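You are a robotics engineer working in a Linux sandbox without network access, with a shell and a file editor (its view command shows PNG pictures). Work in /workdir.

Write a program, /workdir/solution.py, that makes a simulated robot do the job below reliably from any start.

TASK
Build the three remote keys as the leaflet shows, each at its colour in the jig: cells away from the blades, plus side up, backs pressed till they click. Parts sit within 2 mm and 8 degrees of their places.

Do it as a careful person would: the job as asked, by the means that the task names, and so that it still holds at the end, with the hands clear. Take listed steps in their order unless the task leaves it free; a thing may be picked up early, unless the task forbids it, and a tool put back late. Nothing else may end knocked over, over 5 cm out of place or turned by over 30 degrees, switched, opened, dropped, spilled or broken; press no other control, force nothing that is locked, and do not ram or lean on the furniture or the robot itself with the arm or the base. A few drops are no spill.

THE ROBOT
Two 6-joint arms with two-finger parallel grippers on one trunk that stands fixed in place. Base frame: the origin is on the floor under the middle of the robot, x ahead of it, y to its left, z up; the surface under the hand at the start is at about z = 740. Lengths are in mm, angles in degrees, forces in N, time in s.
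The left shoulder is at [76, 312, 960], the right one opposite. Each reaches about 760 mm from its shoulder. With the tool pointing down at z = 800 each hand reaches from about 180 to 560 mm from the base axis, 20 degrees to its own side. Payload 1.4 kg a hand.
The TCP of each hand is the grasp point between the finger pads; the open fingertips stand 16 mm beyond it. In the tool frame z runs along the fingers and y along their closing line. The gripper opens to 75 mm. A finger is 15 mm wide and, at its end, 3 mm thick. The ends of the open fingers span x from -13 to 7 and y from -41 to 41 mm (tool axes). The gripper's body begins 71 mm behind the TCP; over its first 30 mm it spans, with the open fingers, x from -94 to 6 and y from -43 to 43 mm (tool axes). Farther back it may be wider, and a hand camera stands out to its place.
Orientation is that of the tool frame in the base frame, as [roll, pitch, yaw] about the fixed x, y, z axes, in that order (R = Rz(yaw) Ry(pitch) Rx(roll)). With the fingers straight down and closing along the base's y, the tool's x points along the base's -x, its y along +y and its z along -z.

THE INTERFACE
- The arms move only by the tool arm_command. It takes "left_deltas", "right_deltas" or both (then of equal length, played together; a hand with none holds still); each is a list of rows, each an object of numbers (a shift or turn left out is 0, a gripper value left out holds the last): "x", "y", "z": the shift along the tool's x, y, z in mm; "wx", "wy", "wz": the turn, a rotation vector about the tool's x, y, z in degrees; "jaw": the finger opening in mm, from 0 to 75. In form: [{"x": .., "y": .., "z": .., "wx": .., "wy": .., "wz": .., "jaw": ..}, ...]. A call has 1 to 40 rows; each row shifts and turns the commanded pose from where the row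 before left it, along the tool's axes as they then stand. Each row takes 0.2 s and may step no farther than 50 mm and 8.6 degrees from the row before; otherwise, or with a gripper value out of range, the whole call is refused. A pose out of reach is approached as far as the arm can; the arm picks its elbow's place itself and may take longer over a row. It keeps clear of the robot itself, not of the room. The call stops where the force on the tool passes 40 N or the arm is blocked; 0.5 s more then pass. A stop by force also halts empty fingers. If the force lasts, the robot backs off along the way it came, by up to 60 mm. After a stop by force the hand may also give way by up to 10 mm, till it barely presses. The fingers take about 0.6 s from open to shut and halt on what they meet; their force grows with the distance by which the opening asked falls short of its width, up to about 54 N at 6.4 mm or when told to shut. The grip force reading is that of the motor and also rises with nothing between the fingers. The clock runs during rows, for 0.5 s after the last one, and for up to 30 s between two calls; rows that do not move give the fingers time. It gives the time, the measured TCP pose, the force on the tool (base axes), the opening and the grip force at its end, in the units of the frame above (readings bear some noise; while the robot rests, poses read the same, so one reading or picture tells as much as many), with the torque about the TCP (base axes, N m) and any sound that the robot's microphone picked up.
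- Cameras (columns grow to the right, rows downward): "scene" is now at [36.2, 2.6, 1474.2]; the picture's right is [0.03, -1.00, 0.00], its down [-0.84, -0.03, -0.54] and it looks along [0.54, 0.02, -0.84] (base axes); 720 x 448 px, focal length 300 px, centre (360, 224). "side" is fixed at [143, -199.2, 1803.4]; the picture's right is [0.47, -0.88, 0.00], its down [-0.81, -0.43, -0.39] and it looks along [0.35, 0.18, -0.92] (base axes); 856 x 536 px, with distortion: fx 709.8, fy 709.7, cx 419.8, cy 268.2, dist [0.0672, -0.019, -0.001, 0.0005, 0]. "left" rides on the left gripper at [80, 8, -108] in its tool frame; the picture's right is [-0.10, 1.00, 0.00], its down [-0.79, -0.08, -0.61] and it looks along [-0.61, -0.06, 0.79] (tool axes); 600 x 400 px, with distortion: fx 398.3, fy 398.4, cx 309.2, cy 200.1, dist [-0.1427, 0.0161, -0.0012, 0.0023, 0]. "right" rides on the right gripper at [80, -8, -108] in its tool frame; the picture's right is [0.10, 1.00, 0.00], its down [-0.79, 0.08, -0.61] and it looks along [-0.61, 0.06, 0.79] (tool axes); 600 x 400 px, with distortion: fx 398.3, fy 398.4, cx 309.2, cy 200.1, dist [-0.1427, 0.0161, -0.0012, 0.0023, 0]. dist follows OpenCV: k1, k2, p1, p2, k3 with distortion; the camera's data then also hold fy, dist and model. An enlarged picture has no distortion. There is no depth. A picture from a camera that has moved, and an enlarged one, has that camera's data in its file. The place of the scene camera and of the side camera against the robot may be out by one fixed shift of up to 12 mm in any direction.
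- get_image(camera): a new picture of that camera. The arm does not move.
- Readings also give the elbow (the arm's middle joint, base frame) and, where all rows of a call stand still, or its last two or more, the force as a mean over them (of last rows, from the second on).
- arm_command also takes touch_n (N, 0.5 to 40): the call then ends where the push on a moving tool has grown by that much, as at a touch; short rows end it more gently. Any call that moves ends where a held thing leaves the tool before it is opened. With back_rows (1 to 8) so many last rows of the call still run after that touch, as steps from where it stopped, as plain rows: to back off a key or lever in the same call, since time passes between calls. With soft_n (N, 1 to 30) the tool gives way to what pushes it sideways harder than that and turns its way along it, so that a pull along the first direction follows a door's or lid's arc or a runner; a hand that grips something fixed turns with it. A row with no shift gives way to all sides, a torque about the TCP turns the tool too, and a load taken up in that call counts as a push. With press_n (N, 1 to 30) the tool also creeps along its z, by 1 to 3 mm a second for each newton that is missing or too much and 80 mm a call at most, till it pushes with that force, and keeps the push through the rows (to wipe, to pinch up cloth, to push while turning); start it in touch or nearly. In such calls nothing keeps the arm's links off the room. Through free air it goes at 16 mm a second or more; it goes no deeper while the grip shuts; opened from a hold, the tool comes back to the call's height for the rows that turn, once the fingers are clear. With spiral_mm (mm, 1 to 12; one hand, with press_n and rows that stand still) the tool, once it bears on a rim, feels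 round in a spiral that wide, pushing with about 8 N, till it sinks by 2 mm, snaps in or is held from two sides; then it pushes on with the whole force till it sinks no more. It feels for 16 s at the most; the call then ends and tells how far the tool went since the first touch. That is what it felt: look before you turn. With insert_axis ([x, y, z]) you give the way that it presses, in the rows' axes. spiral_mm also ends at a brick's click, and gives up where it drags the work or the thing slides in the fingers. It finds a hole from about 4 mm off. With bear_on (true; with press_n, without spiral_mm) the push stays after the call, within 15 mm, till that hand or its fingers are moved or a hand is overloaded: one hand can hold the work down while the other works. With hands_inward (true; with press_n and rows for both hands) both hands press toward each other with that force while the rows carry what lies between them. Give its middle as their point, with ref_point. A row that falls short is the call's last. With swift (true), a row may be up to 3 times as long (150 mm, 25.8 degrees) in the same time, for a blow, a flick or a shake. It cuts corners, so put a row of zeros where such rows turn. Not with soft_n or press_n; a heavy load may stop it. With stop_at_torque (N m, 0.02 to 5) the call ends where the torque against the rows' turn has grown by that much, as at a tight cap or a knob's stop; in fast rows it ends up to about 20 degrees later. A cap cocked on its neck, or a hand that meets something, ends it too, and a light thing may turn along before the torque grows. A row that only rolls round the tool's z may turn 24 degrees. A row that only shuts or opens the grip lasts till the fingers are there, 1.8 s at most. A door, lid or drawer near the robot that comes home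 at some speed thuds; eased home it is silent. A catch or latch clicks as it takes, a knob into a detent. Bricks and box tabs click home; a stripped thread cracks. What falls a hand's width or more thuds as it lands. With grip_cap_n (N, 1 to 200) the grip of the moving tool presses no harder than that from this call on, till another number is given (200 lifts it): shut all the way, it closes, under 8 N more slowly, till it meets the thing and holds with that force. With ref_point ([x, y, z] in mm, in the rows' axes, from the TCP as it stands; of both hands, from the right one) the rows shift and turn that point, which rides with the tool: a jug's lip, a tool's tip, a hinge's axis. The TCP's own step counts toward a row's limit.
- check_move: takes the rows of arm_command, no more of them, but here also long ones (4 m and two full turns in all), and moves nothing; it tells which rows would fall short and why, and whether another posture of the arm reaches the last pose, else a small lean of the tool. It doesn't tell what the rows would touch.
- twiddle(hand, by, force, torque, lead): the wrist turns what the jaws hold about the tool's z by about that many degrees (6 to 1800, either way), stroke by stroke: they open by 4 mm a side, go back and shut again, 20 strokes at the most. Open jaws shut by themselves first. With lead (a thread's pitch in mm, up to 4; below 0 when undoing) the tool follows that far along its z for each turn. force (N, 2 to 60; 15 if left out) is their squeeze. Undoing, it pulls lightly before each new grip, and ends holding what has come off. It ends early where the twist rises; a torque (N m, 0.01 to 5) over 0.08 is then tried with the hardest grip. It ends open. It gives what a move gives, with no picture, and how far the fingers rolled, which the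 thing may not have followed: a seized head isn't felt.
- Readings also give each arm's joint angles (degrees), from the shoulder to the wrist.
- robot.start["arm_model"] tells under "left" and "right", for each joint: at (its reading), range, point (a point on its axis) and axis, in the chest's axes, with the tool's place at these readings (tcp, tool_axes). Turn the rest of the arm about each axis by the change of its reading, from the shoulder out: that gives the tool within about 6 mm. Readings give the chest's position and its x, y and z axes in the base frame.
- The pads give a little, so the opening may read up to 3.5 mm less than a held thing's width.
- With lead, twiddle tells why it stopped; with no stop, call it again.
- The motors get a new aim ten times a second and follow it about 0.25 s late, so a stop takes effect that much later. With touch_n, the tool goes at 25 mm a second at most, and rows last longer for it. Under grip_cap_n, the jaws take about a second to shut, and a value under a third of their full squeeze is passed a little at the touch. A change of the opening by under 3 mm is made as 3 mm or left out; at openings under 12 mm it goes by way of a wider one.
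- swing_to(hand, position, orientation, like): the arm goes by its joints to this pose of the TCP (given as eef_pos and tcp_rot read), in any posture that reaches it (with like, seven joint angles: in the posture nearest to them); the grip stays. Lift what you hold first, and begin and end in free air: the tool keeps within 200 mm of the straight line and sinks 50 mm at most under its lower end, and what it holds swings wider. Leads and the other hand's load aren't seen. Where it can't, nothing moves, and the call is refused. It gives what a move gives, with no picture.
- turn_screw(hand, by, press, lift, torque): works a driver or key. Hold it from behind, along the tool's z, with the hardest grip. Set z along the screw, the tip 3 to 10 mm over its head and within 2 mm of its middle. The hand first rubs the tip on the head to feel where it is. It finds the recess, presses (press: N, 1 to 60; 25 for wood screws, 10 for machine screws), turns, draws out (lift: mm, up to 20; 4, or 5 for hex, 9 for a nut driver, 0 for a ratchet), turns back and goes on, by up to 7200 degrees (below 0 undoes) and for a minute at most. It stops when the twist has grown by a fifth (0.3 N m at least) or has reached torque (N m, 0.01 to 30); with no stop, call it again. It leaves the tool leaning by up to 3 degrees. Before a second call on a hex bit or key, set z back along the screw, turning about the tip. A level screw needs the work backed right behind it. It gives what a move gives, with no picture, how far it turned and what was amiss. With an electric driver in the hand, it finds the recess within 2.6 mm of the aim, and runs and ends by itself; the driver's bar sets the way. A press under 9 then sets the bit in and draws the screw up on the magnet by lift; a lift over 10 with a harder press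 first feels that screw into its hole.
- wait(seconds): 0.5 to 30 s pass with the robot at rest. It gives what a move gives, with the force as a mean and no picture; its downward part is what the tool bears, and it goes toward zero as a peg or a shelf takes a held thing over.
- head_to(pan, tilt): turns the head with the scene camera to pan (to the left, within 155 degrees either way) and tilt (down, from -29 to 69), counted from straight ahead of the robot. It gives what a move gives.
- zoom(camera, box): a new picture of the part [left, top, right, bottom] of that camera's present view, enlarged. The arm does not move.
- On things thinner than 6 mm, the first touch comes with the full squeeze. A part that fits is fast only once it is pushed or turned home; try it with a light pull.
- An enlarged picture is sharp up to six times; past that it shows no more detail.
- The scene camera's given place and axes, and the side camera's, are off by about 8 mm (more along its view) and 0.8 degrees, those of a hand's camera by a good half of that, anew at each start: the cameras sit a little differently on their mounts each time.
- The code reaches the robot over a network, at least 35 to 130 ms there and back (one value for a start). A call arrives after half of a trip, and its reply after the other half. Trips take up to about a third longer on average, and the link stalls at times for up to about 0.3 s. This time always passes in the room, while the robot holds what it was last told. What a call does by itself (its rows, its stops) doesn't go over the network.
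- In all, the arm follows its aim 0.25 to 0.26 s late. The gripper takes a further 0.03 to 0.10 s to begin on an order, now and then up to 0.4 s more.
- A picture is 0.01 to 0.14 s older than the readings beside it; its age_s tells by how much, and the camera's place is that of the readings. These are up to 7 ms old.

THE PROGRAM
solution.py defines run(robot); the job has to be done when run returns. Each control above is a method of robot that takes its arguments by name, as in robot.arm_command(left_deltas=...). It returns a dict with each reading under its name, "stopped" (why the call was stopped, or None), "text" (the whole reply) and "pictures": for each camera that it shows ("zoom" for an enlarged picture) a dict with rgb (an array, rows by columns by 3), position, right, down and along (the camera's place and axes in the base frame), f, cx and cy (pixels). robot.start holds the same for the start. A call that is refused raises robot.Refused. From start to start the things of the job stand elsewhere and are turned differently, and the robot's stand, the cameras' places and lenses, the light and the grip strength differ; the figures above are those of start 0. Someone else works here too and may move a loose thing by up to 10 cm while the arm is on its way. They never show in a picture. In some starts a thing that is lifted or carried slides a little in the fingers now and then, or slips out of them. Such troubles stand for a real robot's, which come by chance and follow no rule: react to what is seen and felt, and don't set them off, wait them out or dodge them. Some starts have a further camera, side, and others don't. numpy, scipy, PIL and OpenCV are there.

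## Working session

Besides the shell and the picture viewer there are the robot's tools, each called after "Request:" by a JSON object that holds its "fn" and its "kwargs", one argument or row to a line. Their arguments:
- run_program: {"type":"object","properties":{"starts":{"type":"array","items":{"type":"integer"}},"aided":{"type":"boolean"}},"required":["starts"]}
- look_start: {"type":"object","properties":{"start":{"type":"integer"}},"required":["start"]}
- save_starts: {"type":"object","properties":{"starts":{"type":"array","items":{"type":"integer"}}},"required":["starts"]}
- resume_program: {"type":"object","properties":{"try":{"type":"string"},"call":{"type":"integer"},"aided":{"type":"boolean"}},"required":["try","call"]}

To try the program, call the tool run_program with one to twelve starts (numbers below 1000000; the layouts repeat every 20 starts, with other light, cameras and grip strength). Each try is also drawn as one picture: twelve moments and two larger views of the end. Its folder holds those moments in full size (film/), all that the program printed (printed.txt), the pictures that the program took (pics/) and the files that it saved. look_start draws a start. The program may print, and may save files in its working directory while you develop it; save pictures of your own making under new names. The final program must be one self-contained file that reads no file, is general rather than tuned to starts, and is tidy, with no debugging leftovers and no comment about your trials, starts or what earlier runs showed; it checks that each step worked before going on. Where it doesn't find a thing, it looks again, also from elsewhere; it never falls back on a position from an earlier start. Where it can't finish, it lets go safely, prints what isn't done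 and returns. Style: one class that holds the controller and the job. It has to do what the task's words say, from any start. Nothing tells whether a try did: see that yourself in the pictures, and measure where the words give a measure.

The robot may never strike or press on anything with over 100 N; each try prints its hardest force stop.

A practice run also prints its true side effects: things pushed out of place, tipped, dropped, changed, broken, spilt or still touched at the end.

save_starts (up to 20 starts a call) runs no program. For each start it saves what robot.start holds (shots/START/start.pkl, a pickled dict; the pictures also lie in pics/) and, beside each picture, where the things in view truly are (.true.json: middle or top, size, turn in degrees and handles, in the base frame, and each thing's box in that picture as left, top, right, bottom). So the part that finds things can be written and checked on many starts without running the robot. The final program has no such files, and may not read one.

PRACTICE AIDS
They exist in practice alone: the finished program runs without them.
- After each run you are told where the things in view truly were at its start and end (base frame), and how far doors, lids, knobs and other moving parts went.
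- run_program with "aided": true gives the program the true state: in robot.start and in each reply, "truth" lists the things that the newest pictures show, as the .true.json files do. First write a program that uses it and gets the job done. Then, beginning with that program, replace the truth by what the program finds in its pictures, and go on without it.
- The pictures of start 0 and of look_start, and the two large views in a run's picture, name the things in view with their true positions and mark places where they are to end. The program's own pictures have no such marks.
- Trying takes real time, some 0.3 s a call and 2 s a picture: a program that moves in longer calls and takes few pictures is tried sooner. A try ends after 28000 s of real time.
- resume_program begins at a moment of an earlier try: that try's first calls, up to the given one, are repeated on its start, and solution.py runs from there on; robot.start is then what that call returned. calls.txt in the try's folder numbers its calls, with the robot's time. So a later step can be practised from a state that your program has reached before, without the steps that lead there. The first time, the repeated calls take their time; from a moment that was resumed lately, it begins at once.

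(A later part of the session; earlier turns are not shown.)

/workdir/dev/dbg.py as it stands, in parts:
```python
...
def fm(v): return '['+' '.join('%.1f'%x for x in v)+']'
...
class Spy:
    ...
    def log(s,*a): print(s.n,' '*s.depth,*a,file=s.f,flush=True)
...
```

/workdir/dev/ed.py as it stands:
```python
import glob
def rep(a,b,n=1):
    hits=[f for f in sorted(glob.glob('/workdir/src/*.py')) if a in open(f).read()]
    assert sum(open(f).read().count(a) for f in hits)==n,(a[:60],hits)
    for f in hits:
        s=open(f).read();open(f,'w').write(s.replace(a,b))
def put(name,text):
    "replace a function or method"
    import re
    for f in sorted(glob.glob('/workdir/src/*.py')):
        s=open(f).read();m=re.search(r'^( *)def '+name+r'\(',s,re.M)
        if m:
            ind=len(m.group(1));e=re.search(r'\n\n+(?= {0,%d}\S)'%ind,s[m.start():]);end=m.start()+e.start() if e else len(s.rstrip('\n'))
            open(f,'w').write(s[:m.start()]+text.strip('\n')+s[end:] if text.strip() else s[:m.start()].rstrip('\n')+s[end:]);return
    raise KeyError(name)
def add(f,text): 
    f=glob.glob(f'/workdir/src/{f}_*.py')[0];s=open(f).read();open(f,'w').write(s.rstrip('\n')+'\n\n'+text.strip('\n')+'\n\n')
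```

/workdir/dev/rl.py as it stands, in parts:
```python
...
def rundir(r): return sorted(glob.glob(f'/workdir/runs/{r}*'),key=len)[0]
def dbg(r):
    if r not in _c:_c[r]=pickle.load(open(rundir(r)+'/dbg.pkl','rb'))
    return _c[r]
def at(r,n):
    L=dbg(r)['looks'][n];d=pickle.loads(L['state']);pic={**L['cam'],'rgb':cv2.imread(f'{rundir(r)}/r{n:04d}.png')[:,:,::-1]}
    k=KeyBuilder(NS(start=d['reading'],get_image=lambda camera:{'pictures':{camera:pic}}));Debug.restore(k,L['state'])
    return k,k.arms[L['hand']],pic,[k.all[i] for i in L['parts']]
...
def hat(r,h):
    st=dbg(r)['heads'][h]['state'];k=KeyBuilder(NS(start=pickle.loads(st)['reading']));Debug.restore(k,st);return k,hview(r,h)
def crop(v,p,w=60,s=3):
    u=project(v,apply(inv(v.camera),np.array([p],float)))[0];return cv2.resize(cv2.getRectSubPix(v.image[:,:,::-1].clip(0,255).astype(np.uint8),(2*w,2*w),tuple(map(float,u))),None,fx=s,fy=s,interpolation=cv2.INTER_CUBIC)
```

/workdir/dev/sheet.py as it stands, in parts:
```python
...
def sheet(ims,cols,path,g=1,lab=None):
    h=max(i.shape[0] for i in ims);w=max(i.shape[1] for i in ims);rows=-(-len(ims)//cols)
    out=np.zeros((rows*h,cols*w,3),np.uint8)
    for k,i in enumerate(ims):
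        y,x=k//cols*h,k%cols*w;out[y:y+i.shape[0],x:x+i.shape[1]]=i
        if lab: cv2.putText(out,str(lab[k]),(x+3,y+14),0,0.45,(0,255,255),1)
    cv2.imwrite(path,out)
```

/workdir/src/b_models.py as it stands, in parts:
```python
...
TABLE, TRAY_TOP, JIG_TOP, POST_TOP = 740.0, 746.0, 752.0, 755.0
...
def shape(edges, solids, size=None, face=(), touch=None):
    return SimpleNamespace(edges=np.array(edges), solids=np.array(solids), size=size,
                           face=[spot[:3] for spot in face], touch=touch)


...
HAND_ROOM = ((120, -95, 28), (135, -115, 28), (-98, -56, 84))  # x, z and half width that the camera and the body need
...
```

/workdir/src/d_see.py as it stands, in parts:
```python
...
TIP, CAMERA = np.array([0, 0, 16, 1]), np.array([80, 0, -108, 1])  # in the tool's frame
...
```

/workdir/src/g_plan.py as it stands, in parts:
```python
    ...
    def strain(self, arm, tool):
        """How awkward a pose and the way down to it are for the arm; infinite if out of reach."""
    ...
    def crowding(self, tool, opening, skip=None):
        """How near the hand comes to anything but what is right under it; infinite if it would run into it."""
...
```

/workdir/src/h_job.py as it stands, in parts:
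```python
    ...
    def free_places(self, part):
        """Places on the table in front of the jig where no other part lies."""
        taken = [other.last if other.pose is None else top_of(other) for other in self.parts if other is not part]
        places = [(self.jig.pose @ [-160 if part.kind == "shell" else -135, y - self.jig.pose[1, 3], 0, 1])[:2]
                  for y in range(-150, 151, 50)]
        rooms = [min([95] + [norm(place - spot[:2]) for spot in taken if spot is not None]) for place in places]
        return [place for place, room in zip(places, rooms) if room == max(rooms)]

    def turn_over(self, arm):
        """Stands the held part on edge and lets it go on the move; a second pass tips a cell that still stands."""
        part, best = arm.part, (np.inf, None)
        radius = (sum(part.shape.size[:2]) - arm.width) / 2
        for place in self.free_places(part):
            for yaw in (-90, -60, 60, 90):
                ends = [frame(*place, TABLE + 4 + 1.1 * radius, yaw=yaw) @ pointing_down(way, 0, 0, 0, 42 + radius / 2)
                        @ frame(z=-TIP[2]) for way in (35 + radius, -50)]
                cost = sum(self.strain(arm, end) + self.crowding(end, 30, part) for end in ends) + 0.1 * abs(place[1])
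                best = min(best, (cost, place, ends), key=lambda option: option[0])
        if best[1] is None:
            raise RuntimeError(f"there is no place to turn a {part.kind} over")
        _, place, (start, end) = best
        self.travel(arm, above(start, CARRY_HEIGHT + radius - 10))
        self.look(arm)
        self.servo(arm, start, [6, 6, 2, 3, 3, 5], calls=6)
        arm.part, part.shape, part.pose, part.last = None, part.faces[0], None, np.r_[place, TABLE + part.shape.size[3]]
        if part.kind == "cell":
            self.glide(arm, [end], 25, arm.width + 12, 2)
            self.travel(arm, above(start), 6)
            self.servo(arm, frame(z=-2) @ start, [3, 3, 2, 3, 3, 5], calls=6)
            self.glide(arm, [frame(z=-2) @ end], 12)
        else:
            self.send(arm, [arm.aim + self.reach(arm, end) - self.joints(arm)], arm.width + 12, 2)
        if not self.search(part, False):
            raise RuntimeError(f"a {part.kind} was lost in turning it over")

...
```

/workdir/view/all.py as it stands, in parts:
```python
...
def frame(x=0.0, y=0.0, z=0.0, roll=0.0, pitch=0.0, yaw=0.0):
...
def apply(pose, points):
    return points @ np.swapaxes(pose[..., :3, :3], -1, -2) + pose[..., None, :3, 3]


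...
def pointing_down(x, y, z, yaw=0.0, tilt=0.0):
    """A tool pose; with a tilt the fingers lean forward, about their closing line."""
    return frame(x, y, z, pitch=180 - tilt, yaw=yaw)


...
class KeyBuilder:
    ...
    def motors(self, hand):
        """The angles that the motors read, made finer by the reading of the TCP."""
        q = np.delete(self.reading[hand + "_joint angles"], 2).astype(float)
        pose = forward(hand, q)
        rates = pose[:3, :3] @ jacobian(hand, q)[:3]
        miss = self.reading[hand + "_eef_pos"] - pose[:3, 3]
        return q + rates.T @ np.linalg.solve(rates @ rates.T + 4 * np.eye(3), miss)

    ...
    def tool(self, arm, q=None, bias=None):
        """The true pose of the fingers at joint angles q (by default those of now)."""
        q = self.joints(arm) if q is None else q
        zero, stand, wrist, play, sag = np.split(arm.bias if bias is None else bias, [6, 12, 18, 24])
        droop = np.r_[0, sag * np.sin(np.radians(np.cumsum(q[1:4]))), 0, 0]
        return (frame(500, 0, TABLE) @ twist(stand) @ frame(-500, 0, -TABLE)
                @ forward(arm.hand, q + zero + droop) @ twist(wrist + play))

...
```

Request:
{"fn": "run_program", "kwargs": {
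  "starts": [230,231,232,233,234,235,236,237],
  "aided": true
}}

```text
start 230: the program ran to its end; ended at 1653 s after 1042 calls; force stops 0; side effects: none; picture: runs/069_start230/film.png
truly, at the start (base frame, mm): key shell middle [541.0, 91.0, 759.0], turned -90.0 degrees; circuit board middle [495.0, -332.0, 759.0], turned -94.0 degrees; coin cell middle [639.0, 149.0, 757.0], turned -94.0 degrees; key shell middle [523.0, 33.0, 759.0], turned -96.0 degrees; circuit board middle [491.0, -396.0, 759.0], turned -94.0 degrees; coin cell middle [634.0, 103.0, 748.0], turned -85.0 degrees; key shell middle [549.0, 155.0, 759.0], turned -88.0 degrees; circuit board middle [493.0, -455.0, 759.0], turned -90.0 degrees; coin cell middle [633.0, 42.0, 748.0], turned -99.0 degrees; key back middle [708.0, -447.0, 744.0], turned 17.0 degrees; key back middle [600.0, -216.0, 756.0], turned 7.0 degrees; key back middle [581.0, -402.0, 754.0], turned -94.0 degrees
truly, at the end (base frame, mm): key shell middle [552.0, -80.0, 756.0], turned -94.0 degrees; circuit board middle [523.0, -229.0, 759.0], turned -94.0 degrees; coin cell middle [516.0, -79.0, 760.0], turned -117.0 degrees; key shell middle [534.0, -18.0, 759.0], turned -89.0 degrees; circuit board middle [491.0, -396.0, 759.0], turned -94.0 degrees; coin cell middle [509.0, -228.0, 760.0], turned 119.0 degrees; key shell middle [542.0, -230.0, 756.0], turned -94.0 degrees; circuit board middle [531.0, -79.0, 759.0], turned -94.0 degrees; coin cell middle [633.0, 42.0, 748.0], turned -99.0 degrees; key back middle [532.0, -79.0, 763.0], turned 86.0 degrees; key back middle [391.0, -143.0, 744.0], turned 86.0 degrees; key back middle [522.0, -229.0, 763.0], turned -94.0 degrees
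fit_part: injected
fit_part: injected
fit_part: a shell is nowhere to be seen
fit_part: injected
fit_part: a shell is nowhere to be seen
fit_part: a shell is nowhere to be seen
fit_part: a shell is nowhere to be seen
fit_part: a shell is nowhere to be seen
fit_part: a shell is nowhere to be seen
fit_part: a shell is nowhere to be seen
fit_part: injected
fit_part: a cell is not where it was
fit_part: injected
not done: the shell of the white key
not done: the board of the white key
not done: the cell of the white key
not done: the back of the white key

start 231: the program ran to its end; ended at 1103 s after 955 calls; force stops 0; side effects: none; picture: runs/069_start231/film.png
truly, at the start (base frame, mm): key shell middle [457.0, 239.0, 759.0], turned -88.0 degrees; circuit board middle [455.0, -187.0, 759.0], turned -88.0 degrees; coin cell middle [551.0, 306.0, 757.0], turned -88.0 degrees; key shell middle [446.0, 182.0, 759.0], turned -88.0 degrees; circuit board middle [456.0, -247.0, 759.0], turned -95.0 degrees; coin cell middle [555.0, 220.0, 748.0], turned -88.0 degrees; key shell middle [460.0, 299.0, 759.0], turned -94.0 degrees; circuit board middle [472.0, -309.0, 759.0], turned -86.0 degrees; coin cell middle [555.0, 178.0, 757.0], turned -88.0 degrees; key back middle [573.0, -439.0, 744.0], turned 139.0 degrees; key back middle [601.0, -161.0, 747.0], turned 53.0 degrees; key back middle [707.0, -283.0, 744.0], turned -126.0 degrees
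truly, at the end (base frame, mm): key shell middle [487.0, 69.0, 756.0], turned -88.0 degrees; circuit board middle [467.0, 69.0, 759.0], turned -88.0 degrees; coin cell middle [451.0, 69.0, 760.0], turned 173.0 degrees; key shell middle [489.0, -4.0, 756.0], turned -88.0 degrees; circuit board middle [469.0, -6.0, 759.0], turned -88.0 degrees; coin cell middle [454.0, -7.0, 760.0], turned 83.0 degrees; key shell middle [491.0, -81.0, 756.0], turned -88.0 degrees; circuit board middle [472.0, -81.0, 759.0], turned -88.0 degrees; coin cell middle [456.0, -81.0, 760.0], turned -96.0 degrees; key back middle [467.0, 69.0, 763.0], turned 92.0 degrees; key back middle [469.0, -5.0, 763.0], turned 92.0 degrees; key back middle [471.0, -81.0, 763.0], turned -89.0 degrees
fit_part: injected
fit_part: injected
fit_part: injected
inspect: a cell is not where it was
fit_part: injected
inspect: a cell is not where it was
fit_part: a cell is nowhere to be seen

start 232: the program ran to its end; ended at 1120 s after 1165 calls; force stops 0; side effects: none; picture: runs/069_start232/film.png
truly, at the start (base frame, mm): key shell middle [501.0, 129.0, 759.0], turned -87.0 degrees; circuit board middle [481.0, -302.0, 759.0], turned -91.0 degrees; coin cell middle [592.0, 184.0, 754.0], turned -85.0 degrees; key shell middle [507.0, 65.0, 759.0], turned -88.0 degrees; circuit board middle [484.0, -371.0, 759.0], turned -98.0 degrees; coin cell middle [582.0, 129.0, 748.0], turned -86.0 degrees; key shell middle [512.0, 193.0, 759.0], turned -98.0 degrees; circuit board middle [483.0, -424.0, 759.0], turned -91.0 degrees; coin cell middle [598.0, 53.0, 757.0], turned -91.0 degrees; key back middle [688.0, -320.0, 744.0], turned 166.0 degrees; key back middle [578.0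, -193.0, 756.0], turned -50.0 degrees; key back middle [570.0, -367.0, 754.0], turned -91.0 degrees
truly, at the end (base frame, mm): key shell middle [526.0, -46.0, 756.0], turned -91.0 degrees; circuit board middle [504.0, -121.0, 759.0], turned -90.0 degrees; coin cell middle [490.0, -121.0, 760.0], turned -176.0 degrees; key shell middle [524.0, -122.0, 756.0], turned -91.0 degrees; circuit board middle [503.0, -197.0, 759.0], turned -90.0 degrees; coin cell middle [488.0, -197.0, 760.0], turned -71.0 degrees; key shell middle [523.0, -197.0, 756.0], turned -91.0 degrees; circuit board middle [370.0, -51.0, 743.0], turned -150.0 degrees; coin cell middle [557.0, 4.0, 748.0], turned -112.0 degrees; key back middle [688.0, -320.0, 744.0], turned 166.0 degrees; key back middle [504.0, -122.0, 763.0], turned -91.0 degrees; key back middle [503.0, -197.0, 763.0], turned -91.0 degrees
fit_part: injected
fit_part: injected
fit_part: injected
fit_part: injected
fit_part: the board of the blue key doesn't go home
fit_part: there is no place to turn a board over
fit_part: there is no place to turn a board over
fit_part: there is no place to turn a board over
fit_part: there is no place to turn a board over
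fit_part: there is no place to turn a board over
fit_part: there is no place to turn a board over
fit_part: injected
fit_part: injected
fit_part: injected
not done: the board of the red key
not done: the cell of the red key
not done: the back of the red key

start 233: the program ran to its end; ended at 1136 s after 1161 calls; force stops 0; side effects: none; picture: runs/069_start233/film.png
truly, at the start (base frame, mm): key shell middle [484.0, 160.0, 759.0], turned -85.0 degrees; circuit board middle [475.0, -264.0, 759.0], turned -89.0 degrees; coin cell middle [570.0, 204.0, 748.0], turned -81.0 degrees; key shell middle [486.0, 98.0, 759.0], turned -89.0 degrees; circuit board middle [476.0, -328.0, 759.0], turned -89.0 degrees; coin cell middle [581.0, 163.0, 757.0], turned -89.0 degrees; key shell middle [477.0, 228.0, 759.0], turned -87.0 degrees; circuit board middle [476.0, -392.0, 759.0], turned -89.0 degrees; coin cell middle [574.0, 116.0, 748.0], turned -87.0 degrees; key back middle [655.0, -307.0, 744.0], turned 139.0 degrees; key back middle [580.0, -182.0, 754.0], turned 86.0 degrees; key back middle [566.0, -327.0, 754.0], turned -89.0 degrees
truly, at the end (base frame, mm): key shell middle [511.0, -8.0, 756.0], turned -89.0 degrees; circuit board middle [494.0, -159.0, 759.0], turned -89.0 degrees; coin cell middle [571.0, 205.0, 748.0], turned -84.0 degrees; key shell middle [342.0, -62.0, 744.0], turned 31.0 degrees; circuit board middle [476.0, -330.0, 759.0], turned -86.0 degrees; coin cell middle [479.0, -161.0, 760.0], turned -121.0 degrees; key shell middle [513.0, -158.0, 756.0], turned -89.0 degrees; circuit board middle [492.0, -8.0, 759.0], turned -89.0 degrees; coin cell middle [477.0, -8.0, 760.0], turned -20.0 degrees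; key back middle [491.0, -8.0, 763.0], turned -90.0 degrees; key back middle [360.0, -143.0, 744.0], turned 76.0 degrees; key back middle [493.0, -159.0, 763.0], turned -89.0 degrees
fit_part: injected
fit_part: there is no place to turn a shell over
fit_part: injected
fit_part: there is no place to turn a shell over
fit_part: there is no place to turn a shell over
fit_part: there is no place to turn a shell over
fit_part: there is no place to turn a shell over
fit_part: there is no place to turn a shell over
fit_part: there is no place to turn a shell over
fit_part: injected
fit_part: injected
fit_part: a board is not where it was
fit_part: injected
fit_part: injected
fit_part: injected
not done: the shell of the white key
not done: the board of the white key
not done: the cell of the white key
not done: the back of the white key

start 234: the program ran to its end; ended at 1259 s after 1168 calls; force stops 0; side effects: none; picture: runs/069_start234/film.png
truly, at the start (base frame, mm): key shell middle [497.0, 218.0, 759.0], turned -94.0 degrees; circuit board middle [466.0, -199.0, 759.0], turned -91.0 degrees; coin cell middle [574.0, 275.0, 748.0], turned -104.0 degrees; key shell middle [496.0, 157.0, 759.0], turned -87.0 degrees; circuit board middle [465.0, -267.0, 759.0], turned -86.0 degrees; coin cell middle [585.0, 220.0, 757.0], turned -87.0 degrees; key shell middle [490.0, 287.0, 759.0], turned -92.0 degrees; circuit board middle [463.0, -327.0, 759.0], turned -91.0 degrees; coin cell middle [584.0, 178.0, 748.0], turned -87.0 degrees; key back middle [714.0, -273.0, 744.0], turned -21.0 degrees; key back middle [617.0, -20.0, 744.0], turned 82.0 degrees; key back middle [554.0, -266.0, 754.0], turned -91.0 degrees
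truly, at the end (base frame, mm): key shell middle [511.0, 55.0, 756.0], turned -91.0 degrees; circuit board middle [492.0, 55.0, 759.0], turned -91.0 degrees; coin cell middle [477.0, 55.0, 760.0], turned -161.0 degrees; key shell middle [509.0, -20.0, 756.0], turned -91.0 degrees; circuit board middle [490.0, -19.0, 759.0], turned -91.0 degrees; coin cell middle [475.0, -19.0, 760.0], turned -95.0 degrees; key shell middle [508.0, -95.0, 756.0], turned -91.0 degrees; circuit board middle [357.0, 0.0, 743.0], turned 151.0 degrees; coin cell middle [584.0, 178.0, 748.0], turned -87.0 degrees; key back middle [491.0, 55.0, 763.0], turned 89.0 degrees; key back middle [489.0, -20.0, 763.0], turned 89.0 degrees; key back middle [554.0, -266.0, 754.0], turned -91.0 degrees
fit_part: injected
fit_part: injected
fit_part: injected
fit_part: there is no place to turn a board over
fit_part: there is no place to turn a board over
fit_part: there is no place to turn a board over
fit_part: there is no place to turn a board over
fit_part: there is no place to turn a board over
fit_part: a board is not where it was
fit_part: there is no place to turn a board over
fit_part: there is no place to turn a board over
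fit_part: injected
fit_part: injected
fit_part: the fingers have missed a cell
fit_part: injected
not done: the board of the blue key
not done: the cell of the blue key
not done: the back of the blue key

start 235: the program ran to its end; ended at 816 s after 829 calls; force stops 0; side effects: none; picture: runs/069_start235/film.png
truly, at the start (base frame, mm): key shell middle [453.0, 273.0, 759.0], turned -88.0 degrees; circuit board middle [447.0, -151.0, 759.0], turned -89.0 degrees; coin cell middle [554.0, 324.0, 748.0], turned -87.0 degrees; key shell middle [470.0, 206.0, 759.0], turned -95.0 degrees; circuit board middle [448.0, -215.0, 759.0], turned -89.0 degrees; coin cell middle [536.0, 264.0, 748.0], turned -96.0 degrees; key shell middle [470.0, 337.0, 759.0], turned -83.0 degrees; circuit board middle [449.0, -279.0, 759.0], turned -89.0 degrees; coin cell middle [553.0, 213.0, 757.0], turned -89.0 degrees; key back middle [493.0, -366.0, 744.0], turned -97.0 degrees; key back middle [537.0, -150.0, 754.0], turned -89.0 degrees; key back middle [538.0, -214.0, 754.0], turned -89.0 degrees
truly, at the end (base frame, mm): key shell middle [483.0, 106.0, 756.0], turned -89.0 degrees; circuit board middle [463.0, 106.0, 759.0], turned -89.0 degrees; coin cell middle [449.0, 29.0, 760.0], turned 20.0 degrees; key shell middle [484.0, 30.0, 756.0], turned -89.0 degrees; circuit board middle [465.0, -45.0, 759.0], turned -89.0 degrees; coin cell middle [448.0, 107.0, 760.0], turned -177.0 degrees; key shell middle [485.0, -45.0, 756.0], turned -89.0 degrees; circuit board middle [463.0, 29.0, 759.0], turned -89.0 degrees; coin cell middle [450.0, -46.0, 760.0], turned -6.0 degrees; key back middle [463.0, 106.0, 763.0], turned -89.0 degrees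; key back middle [464.0, 30.0, 763.0], turned -89.0 degrees; key back middle [465.0, -45.0, 763.0], turned -89.0 degrees
fit_part: injected
fit_part: injected
fit_part: injected
fit_part: injected
fit_part: injected

start 236: the program ran to its end; ended at 985 s after 955 calls; force stops 0; side effects: none; picture: runs/069_start236/film.png
truly, at the start (base frame, mm): key shell middle [478.0, 223.0, 759.0], turned -99.0 degrees; circuit board middle [459.0, -204.0, 759.0], turned -91.0 degrees; coin cell middle [561.0, 285.0, 752.0], turned -88.0 degrees; key shell middle [478.0, 158.0, 759.0], turned -91.0 degrees; circuit board middle [459.0, -268.0, 759.0], turned -91.0 degrees; coin cell middle [564.0, 234.0, 748.0], turned -86.0 degrees; key shell middle [479.0, 286.0, 759.0], turned -91.0 degrees; circuit board middle [458.0, -332.0, 759.0], turned -91.0 degrees; coin cell middle [559.0, 170.0, 748.0], turned -95.0 degrees; key back middle [676.0, -300.0, 744.0], turned -114.0 degrees; key back middle [628.0, -32.0, 744.0], turned 164.0 degrees; key back middle [549.0, -269.0, 754.0], turned -91.0 degrees
truly, at the end (base frame, mm): key shell middle [501.0, 52.0, 756.0], turned -91.0 degrees; circuit board middle [481.0, 53.0, 759.0], turned -89.0 degrees; coin cell middle [561.0, 285.0, 752.0], turned -88.0 degrees; key shell middle [501.0, -24.0, 756.0], turned -91.0 degrees; circuit board middle [346.0, -41.0, 743.0], turned 31.0 degrees; coin cell middle [466.0, 53.0, 760.0], turned 105.0 degrees; key shell middle [500.0, -99.0, 756.0], turned -91.0 degrees; circuit board middle [481.0, -24.0, 759.0], turned -90.0 degrees; coin cell middle [466.0, -24.0, 760.0], turned -73.0 degrees; key back middle [481.0, 52.0, 763.0], turned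 -90.0 degrees; key back middle [481.0, -24.0, 763.0], turned -90.0 degrees; key back middle [549.0, -269.0, 754.0], turned -91.0 degrees
fit_part: injected
fit_part: injected
fit_part: there is no place to turn a board over
fit_part: there is no place to turn a board over
fit_part: there is no place to turn a board over
fit_part: there is no place to turn a board over
fit_part: there is no place to turn a board over
fit_part: there is no place to turn a board over
fit_part: there is no place to turn a board over
fit_part: injected
fit_part: injected
not done: the board of the blue key
not done: the cell of the blue key
not done: the back of the blue key

start 237: the program ran to its end; ended at 802 s after 787 calls; force stops 0; side effects: none; picture: runs/069_start237/film.png
truly, at the start (base frame, mm): key shell middle [500.0, 231.0, 759.0], turned -93.0 degrees; circuit board middle [493.0, -196.0, 759.0], turned -87.0 degrees; coin cell middle [580.0, 299.0, 757.0], turned -87.0 degrees; key shell middle [495.0, 168.0, 759.0], turned -89.0 degrees; circuit board middle [498.0, -258.0, 759.0], turned -86.0 degrees; coin cell middle [583.0, 235.0, 757.0], turned -87.0 degrees; key shell middle [488.0, 294.0, 759.0], turned -88.0 degrees; circuit board middle [500.0, -323.0, 759.0], turned -87.0 degrees; coin cell middle [586.0, 196.0, 748.0], turned -93.0 degrees; key back middle [591.0, -425.0, 744.0], turned -143.0 degrees; key back middle [583.0, -191.0, 754.0], turned -87.0 degrees; key back middle [586.0, -258.0, 754.0], turned -87.0 degrees
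truly, at the end (base frame, mm): key shell middle [520.0, 61.0, 756.0], turned -87.0 degrees; circuit board middle [501.0, 60.0, 759.0], turned -87.0 degrees; coin cell middle [485.0, 59.0, 760.0], turned -102.0 degrees; key shell middle [524.0, -13.0, 756.0], turned -87.0 degrees; circuit board middle [508.0, -90.0, 759.0], turned -86.0 degrees; coin cell middle [489.0, -15.0, 760.0], turned -125.0 degrees; key shell middle [527.0, -88.0, 756.0], turned -87.0 degrees; circuit board middle [504.0, -14.0, 759.0], turned -86.0 degrees; coin cell middle [493.0, -90.0, 760.0], turned -171.0 degrees; key back middle [500.0, 60.0, 763.0], turned -87.0 degrees; key back middle [504.0, -14.0, 763.0], turned -88.0 degrees; key back middle [507.0, -89.0, 763.0], turned -87.0 degrees
fit_part: a shell is not where it was
fit_part: injected
fit_part: injected
fit_part: injected
```

```bash
cd /workdir/dev; export OMP_NUM_THREADS=1; grep -n "HAND_ROOM" -r /tmp/src_v4 /tmp/src_v5 ../src | cut -c1-200; grep -n -A12 "def crowding" /tmp/src_v4/g_plan.py | cut -c1-160; grep -n TURN_OVER ../runs/069_start23[2346]/log.txt | head -20 | cut -c9- | tr '\n' ' '; cat > x2.py <<'E'
from rl import *
import re
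for r in ('069_start232','069_start233','069_start234'):
    n=int([l for l in open(rundir(r)+'/log.txt') if 'TURN_OVER' in l][0].split()[0])
    D=dbg(r);k,arm,pic,_=at(r,n);part=arm.part
    radius = (sum(part.shape.size[:2]) - arm.width) / 2
    print(r,arm.hand,part.kind,radius)
    for place in k.free_places(part)[::2]:
        for yaw in (-90, -60, 60, 90):
            ends = [frame(*place, TABLE + 4 + 1.1 * radius, yaw=yaw) @ pointing_down(way, 0, 0, 0, 42 + radius / 2)@ frame(z=-TIP[2]) for way in (35 + radius, -50)]
            s=[k.strain(arm,e) for e in ends]
            if max(s)<np.inf: print(fm(place),yaw,fm(s),fm([k.crowding(e,30,part) for e in ends]),fm([(ends[0]@[x,0,z,1])[2] for x,z,_ in HAND_ROOM]))
E
python3 x2.py
```

```text
/tmp/src_v4/b_models.py:189:HAND_ROOM = ((97, -95, 28), (110, -115, 28), (-98, -56, 84))  # x, z and half width of the camera's and the body's edges
/tmp/src_v4/g_plan.py:20:        points += [(x, y, z) for x, z, side in HAND_ROOM for y in range(-side, side + 1, 4)]
/tmp/src_v5/b_models.py:189:HAND_ROOM = ((97, -95, 28), (110, -115, 28), (-98, -56, 84))  # x, z and half width of the camera's and the body's edges
/tmp/src_v5/g_plan.py:20:        points += [(x, y, z) for x, z, side in HAND_ROOM for y in range(-side, side + 1, 4)]
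../src/b_models.py:196:HAND_ROOM = ((120, -95, 28), (135, -115, 28), (-98, -56, 84))  # x, z and half width that the camera and the body need
../src/g_plan.py:21:        points += [(x, y, z) for x, z, side in HAND_ROOM for y in range(-side, side + 1, 4)]
16:    def crowding(self, tool, opening, skip=None):
17-        """How near the hand comes to anything but what is right under it; infinite if it would run into it."""
18-        points = [(x, sign * (opening / 2 + y), z) for z, rear, thickness in FINGER_ROOM
19-                  for x in np.linspace(rear, 5.8, 4) for y in (0, thickness) for sign in (1, -1)]
20-        points += [(x, y, z) for x, z, side in HAND_ROOM for y in range(-side, side + 1, 4)]
21-        points = apply(tool, np.array(points))
22-        gap = min([points[:, 2].min() + 2.5 - TABLE]
23-                  + [-depth_inside(thing, points + [0, 0, 2.5 * (thing.shape.size != PLUS_UP.size)]).max()
24-                     for thing in self.things() if thing is not skip])
25-        return np.inf if gap < 0.3 else 15 * max(2.3 - gap, 0)
26-
27-    def grasps(self, part, cramped):
28-        """Ways to grip the part, and whether it can then go on to its seat (if upside down: be turned over)."""
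069_start232/log.txt:370:532   TURN_OVER right 069_start232/log.txt:396:573   TURN_OVER right 069_start232/log.txt:422:615   TURN_OVER right 069_start232/log.txt:448:647   TURN_OVER right 069_start232/log.txt:474:686   TURN_OVER right 069_start232/log.txt:500:725   TURN_OVER right 069_start233/log.txt:87:145   TURN_OVER right 069_start233/log.txt:183:276   TURN_OVER right 069_start233/log.txt:209:308   TURN_OVER right 069_start233/log.txt:235:338   TURN_OVER right 069_start233/log.txt:261:368   TURN_OVER right 069_start233/log.txt:287:401   TURN_OVER right 069_start233/log.txt:313:432   TURN_OVER right 069_start233/log.txt:617:970   TURN_OVER left 069_start234/log.txt:270:391   TURN_OVER left 069_start234/log.txt:296:428   TURN_OVER left 069_start234/log.txt:322:459   TURN_OVER left 069_start234/log.txt:350:496   TURN_OVER left 069_start234/log.txt:376:530   TURN_OVER left 069_start234/log.txt:412:576   TURN_OVER left 069_start232 right board 30.3
[383.8 -47.6] 60 [58.7 216.3] [inf inf] [736.7 735.0 898.7]
[383.8 -47.6] 90 [61.5 64.0] [inf inf] [736.7 735.0 898.7]
[385.5 52.3] 60 [58.0 98.9] [inf inf] [736.7 735.0 898.7]
[385.5 52.3] 90 [60.4 61.8] [inf inf] [736.7 735.0 898.7]
[387.3 152.3] 60 [57.6 57.7] [inf inf] [736.7 735.0 898.7]
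[387.3 152.3] 90 [59.7 60.5] [inf inf] [736.7 735.0 898.7]
069_start233 right shell 34.0
[329.7 -149.9] 90 [65.0 74.1] [inf inf] [735.7 733.2 902.5]
[329.8 -49.9] 60 [75.6 335.2] [inf inf] [735.7 733.2 902.5]
[329.8 -49.9] 90 [62.6 65.3] [inf inf] [735.7 733.2 902.5]
[329.9 50.1] 60 [59.4 187.1] [inf inf] [735.7 733.2 902.5]
[329.9 50.1] 90 [61.5 62.9] [inf inf] [735.7 733.2 902.5]
[330.0 150.1] 60 [59.0 59.0] [inf inf] [735.7 733.2 902.5]
[330.0 150.1] 90 [60.9 61.7] [inf inf] [735.7 733.2 902.5]
069_start234 left board 30.3
[352.5 -145.6] -90 [59.4 60.1] [inf inf] [736.7 735.0 898.7]
[352.5 -145.6] -60 [57.4 57.4] [inf inf] [736.7 735.0 898.7]
[355.8 -45.6] -90 [60.0 61.4] [inf inf] [736.7 735.0 898.7]
[355.8 -45.6] -60 [57.8 156.4] [inf inf] [736.7 735.0 898.7]
[359.0 54.3] -90 [61.2 63.7] [inf inf] [736.7 735.0 898.7]
[359.0 54.3] -60 [58.5 283.5] [inf inf] [736.7 735.0 898.7]
[362.2 154.3] -90 [63.3 72.0] [inf inf] [736.7 735.0 898.7]
[362.2 154.3] -60 [140.1 286.7] [inf inf] [736.7 735.0 898.7]
```

```bash
cd /workdir/dev; export OMP_NUM_THREADS=1; cat > x2.py <<'E'
from rl import *
P=np.array([(80,0,-108),(97,28,-95),(97,-28,-95),(120,28,-95),(120,-28,-95),(135,28,-115),(135,-28,-115)],float)
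def show(r,n0,n1,hand):
    D=dbg(r);nl=max(m for m in D['looks'] if m<=n0+2 and D['looks'][m]['hand']==hand);k,arm,pic,_=at(r,nl)
    for n,rd,aim in D['calls']:
        if n0<=n<=n1:
            k.reading=rd;q=k.motors(hand);T=k.tool(arm,q)
            if apply(T,P)[:,2].min()<750: print(r,n,hand[0],'tip',fm((T@TIP)[:3]),'up',np.round(T[2,:3],2),'h',np.round(apply(T,P)[:,2]-740).astype(int),'F',fm(rd[hand+'_ft_force']),'S'*bool(rd['stopped']))
L=open(rundir('063_start166')+'/log.txt').read().split('\n')
n=int([l for l in L if 'STOPPED' in l and 'force' in l][0].split()[0]);print([l for l in L if 'STOPPED' in l])
for h in ('left','right'): show('063_start166',n-4,n,h)
c=0
for f in sorted(glob.glob('/workdir/runs/0[56]*/log.txt'))[::-1]:
    r=f.split('/')[-2]
    if r>'069': continue
    L=open(f).read().split('\n')
    for i,l in enumerate(L):
        if 'TURN_OVER' in l and not any('PICK cell' in x for x in [y for y in L[:i] if 'PICK' in y][-1:]) and c<6:
            n=int(l.split()[0]);c+=1
            try: show(r,n,n+6,l.split()[2])
            except Exception as e: print(r,e)
E
python3 x2.py
```

```text
['354    STOPPED stopped in row 1 (left hand): the force on the tool passed its limit at 40 N (the readings are from after the stop); the commanded pose is now the measured one']
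063_start166 351 l tip [342.0 -56.5 750.6] up [-0.73 -0.   -0.68] h [36 15 15 -2 -2  0  1] F [-1.2 2.5 2.3] 
063_start166 352 l tip [347.2 -57.8 756.7] up [-0.75 -0.   -0.67] h [40 18 18  1  1  3  3] F [0.4 -0.8 -2.4] 
063_start166 354 l tip [344.9 -58.6 746.5] up [-0.74 -0.01 -0.67] h [30  9  9 -8 -8 -6 -6] F [0.7 0.1 -0.5] S
057_start150 382 r tip [423.1 66.2 774.6] up [-0.84  0.01 -0.54] h [35 14 13 -5 -6 -7 -8] F [-2.1 -2.8 1.4] 
057_start150 383 r tip [369.4 -31.3 768.3] up [-0.83  0.02 -0.56] h [ 31  10   9  -9 -10 -10 -11] F [1.4 1.9 -2.9] 
057_start150 1166 r tip [427.8 69.3 776.9] up [-0.85 -0.   -0.52] h [ 33  12  12  -8  -8 -10 -10] F [-2.0 -1.7 1.6] 
057_start150 1167 r tip [428.2 71.0 779.3] up [-0.86 -0.01 -0.52] h [35 13 14 -6 -6 -9 -9] F [2.6 1.1 -4.1] 
057_start150 1168 r tip [430.0 69.5 781.4] up [-0.86 -0.   -0.51] h [36 15 15 -5 -5 -8 -8] F [-1.1 0.6 -1.8] 
057_start150 1169 r tip [368.9 -31.7 784.0] up [-0.86  0.01 -0.51] h [39 18 17 -2 -3 -5 -5] F [2.0 2.5 -0.1] 
057_start140 539 l tip [359.9 -122.1 777.5] up [-0.85  0.   -0.52] h [ 34  13  12  -7  -7 -10 -10] F [-1.2 3.2 2.8] 
057_start140 540 l tip [304.4 -23.4 772.8] up [-0.85 -0.01 -0.53] h [ 31   9   9 -11 -10 -13 -12] F [0.4 -2.5 -2.3] 
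057_start140 541 l tip [302.1 -17.7 798.3] up [-0.86 -0.01 -0.51] h [52 31 31 11 12  8  9] F [0.1 -1.5 -3.1] 
056_start152 384 r tip [394.8 59.6 771.6] up [-0.84  0.   -0.54] h [ 32  11  10  -9  -9 -10 -11] F [-1.3 -2.7 1.8] 
056_start152 385 r tip [397.5 61.2 776.7] up [-0.84  0.   -0.54] h [36 15 14 -5 -5 -7 -7] F [-0.5 -0.4 -3.8] 
056_start152 386 r tip [342.5 -35.2 781.8] up [-0.85 -0.   -0.53] h [40 19 19 -1 -1 -3 -3] F [2.8 1.8 -2.5] 
056_start150 402 l tip [422.6 -45.7 771.0] up [-0.83 -0.01 -0.55] h [33 11 12 -8 -7 -9 -9] F [-2.9 2.4 1.6] 
056_start150 403 l tip [425.4 -44.0 772.0] up [-0.84 -0.01 -0.55] h [33 12 12 -8 -7 -9 -9] F [-1.8 0.9 2.2] 
056_start150 404 l tip [373.2 52.9 768.8] up [-0.83 -0.02 -0.55] h [ 31   9  10 -10  -9 -11 -10] F [1.6 -2.5 -2.2] 
056_start140 85 l tip [359.1 -122.3 777.4] up [-0.86 -0.01 -0.52] h [ 33  12  12  -8  -7 -10 -10] F [-1.2 2.2 1.9] 
056_start140 86 l tip [361.1 -124.4 782.3] up [-0.86 -0.01 -0.51] h [36 15 15 -5 -4 -8 -7] F [0.0 0.2 -3.7] 
056_start140 87 l tip [306.7 -27.5 789.1] up [-0.87 -0.01 -0.49] h [40 19 19 -1 -1 -5 -4] F [0.7 -4.0 -4.7] 
```

```bash
cd /workdir/dev; export OMP_NUM_THREADS=1; python3 - <<'E'
from ed import *
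rep('''                cost = sum(self.strain(arm, end) + self.crowding(end, 30, part) for end in ends) + 0.1 * abs(place[1])
                best = min(best, (cost, place, ends), key=lambda option: option[0])
''','''                cost = sum(self.strain(arm, end) + self.crowding(frame(z=8) @ end, 30, part) for end in ends)
                best = min(best, (cost + 0.1 * abs(place[1]), place, ends), key=lambda option: option[0])
''')
E
python3 - <<'E'
from rl import *
r='069_start230';D=dbg(r);H=sorted(D['heads']);print(H[:6])
n=H[3]
print([ (t['centre'],t['tilt'],t['yaw']) for t in D['heads'][n]['truth'] if 'shell' in t['name']])
k,v=hat(r,n)
Ls=[m for m in sorted(D['looks']) if m>H[2]][:3]
ims=[crop(v,(530,-20,755),110,2)]+[gam(cv2.imread(f'{rundir(r)}/r{m:04d}.png'),.8)[:,70:530] for m in Ls]
sheet(ims,4,'/workdir/view/a.png')
E
grep -v -E "servo|jaw|SOUND|push|pressed" ../runs/069_start230/log.txt | grep -v -E "look [lr] cam [0-9./]+ jump [0-9. ]+$" | grep -E "INJECT|SEARCH|SURVEY|FIT_PART|TROUBLE fit" | head -20
```

```text
[12, 71, 130, 172, 233, 312]
[([552.0, -80.0, 756.0], 0, -94.0), ([534.0, -18.0, 759.0], 90, -89.0), ([549.0, 155.0, 759.0], 0, -88.0)]
1  SURVEY
17  FIT_PART shell red
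58   INJECT shell 7 9
61   TROUBLE fit_part injected
61   SURVEY
71  FIT_PART shell red
103  FIT_PART shell white
117   INJECT shell 4 10
120   TROUBLE fit_part injected
120   SURVEY
130  FIT_PART shell white
130   SEARCH shell1 True
162   TROUBLE fit_part a shell is nowhere to be seen
162   SURVEY
172  FIT_PART shell blue
220    INJECT shell 12 13
223   TROUBLE fit_part injected
223   SURVEY
233  FIT_PART shell blue
270  FIT_PART shell white
```

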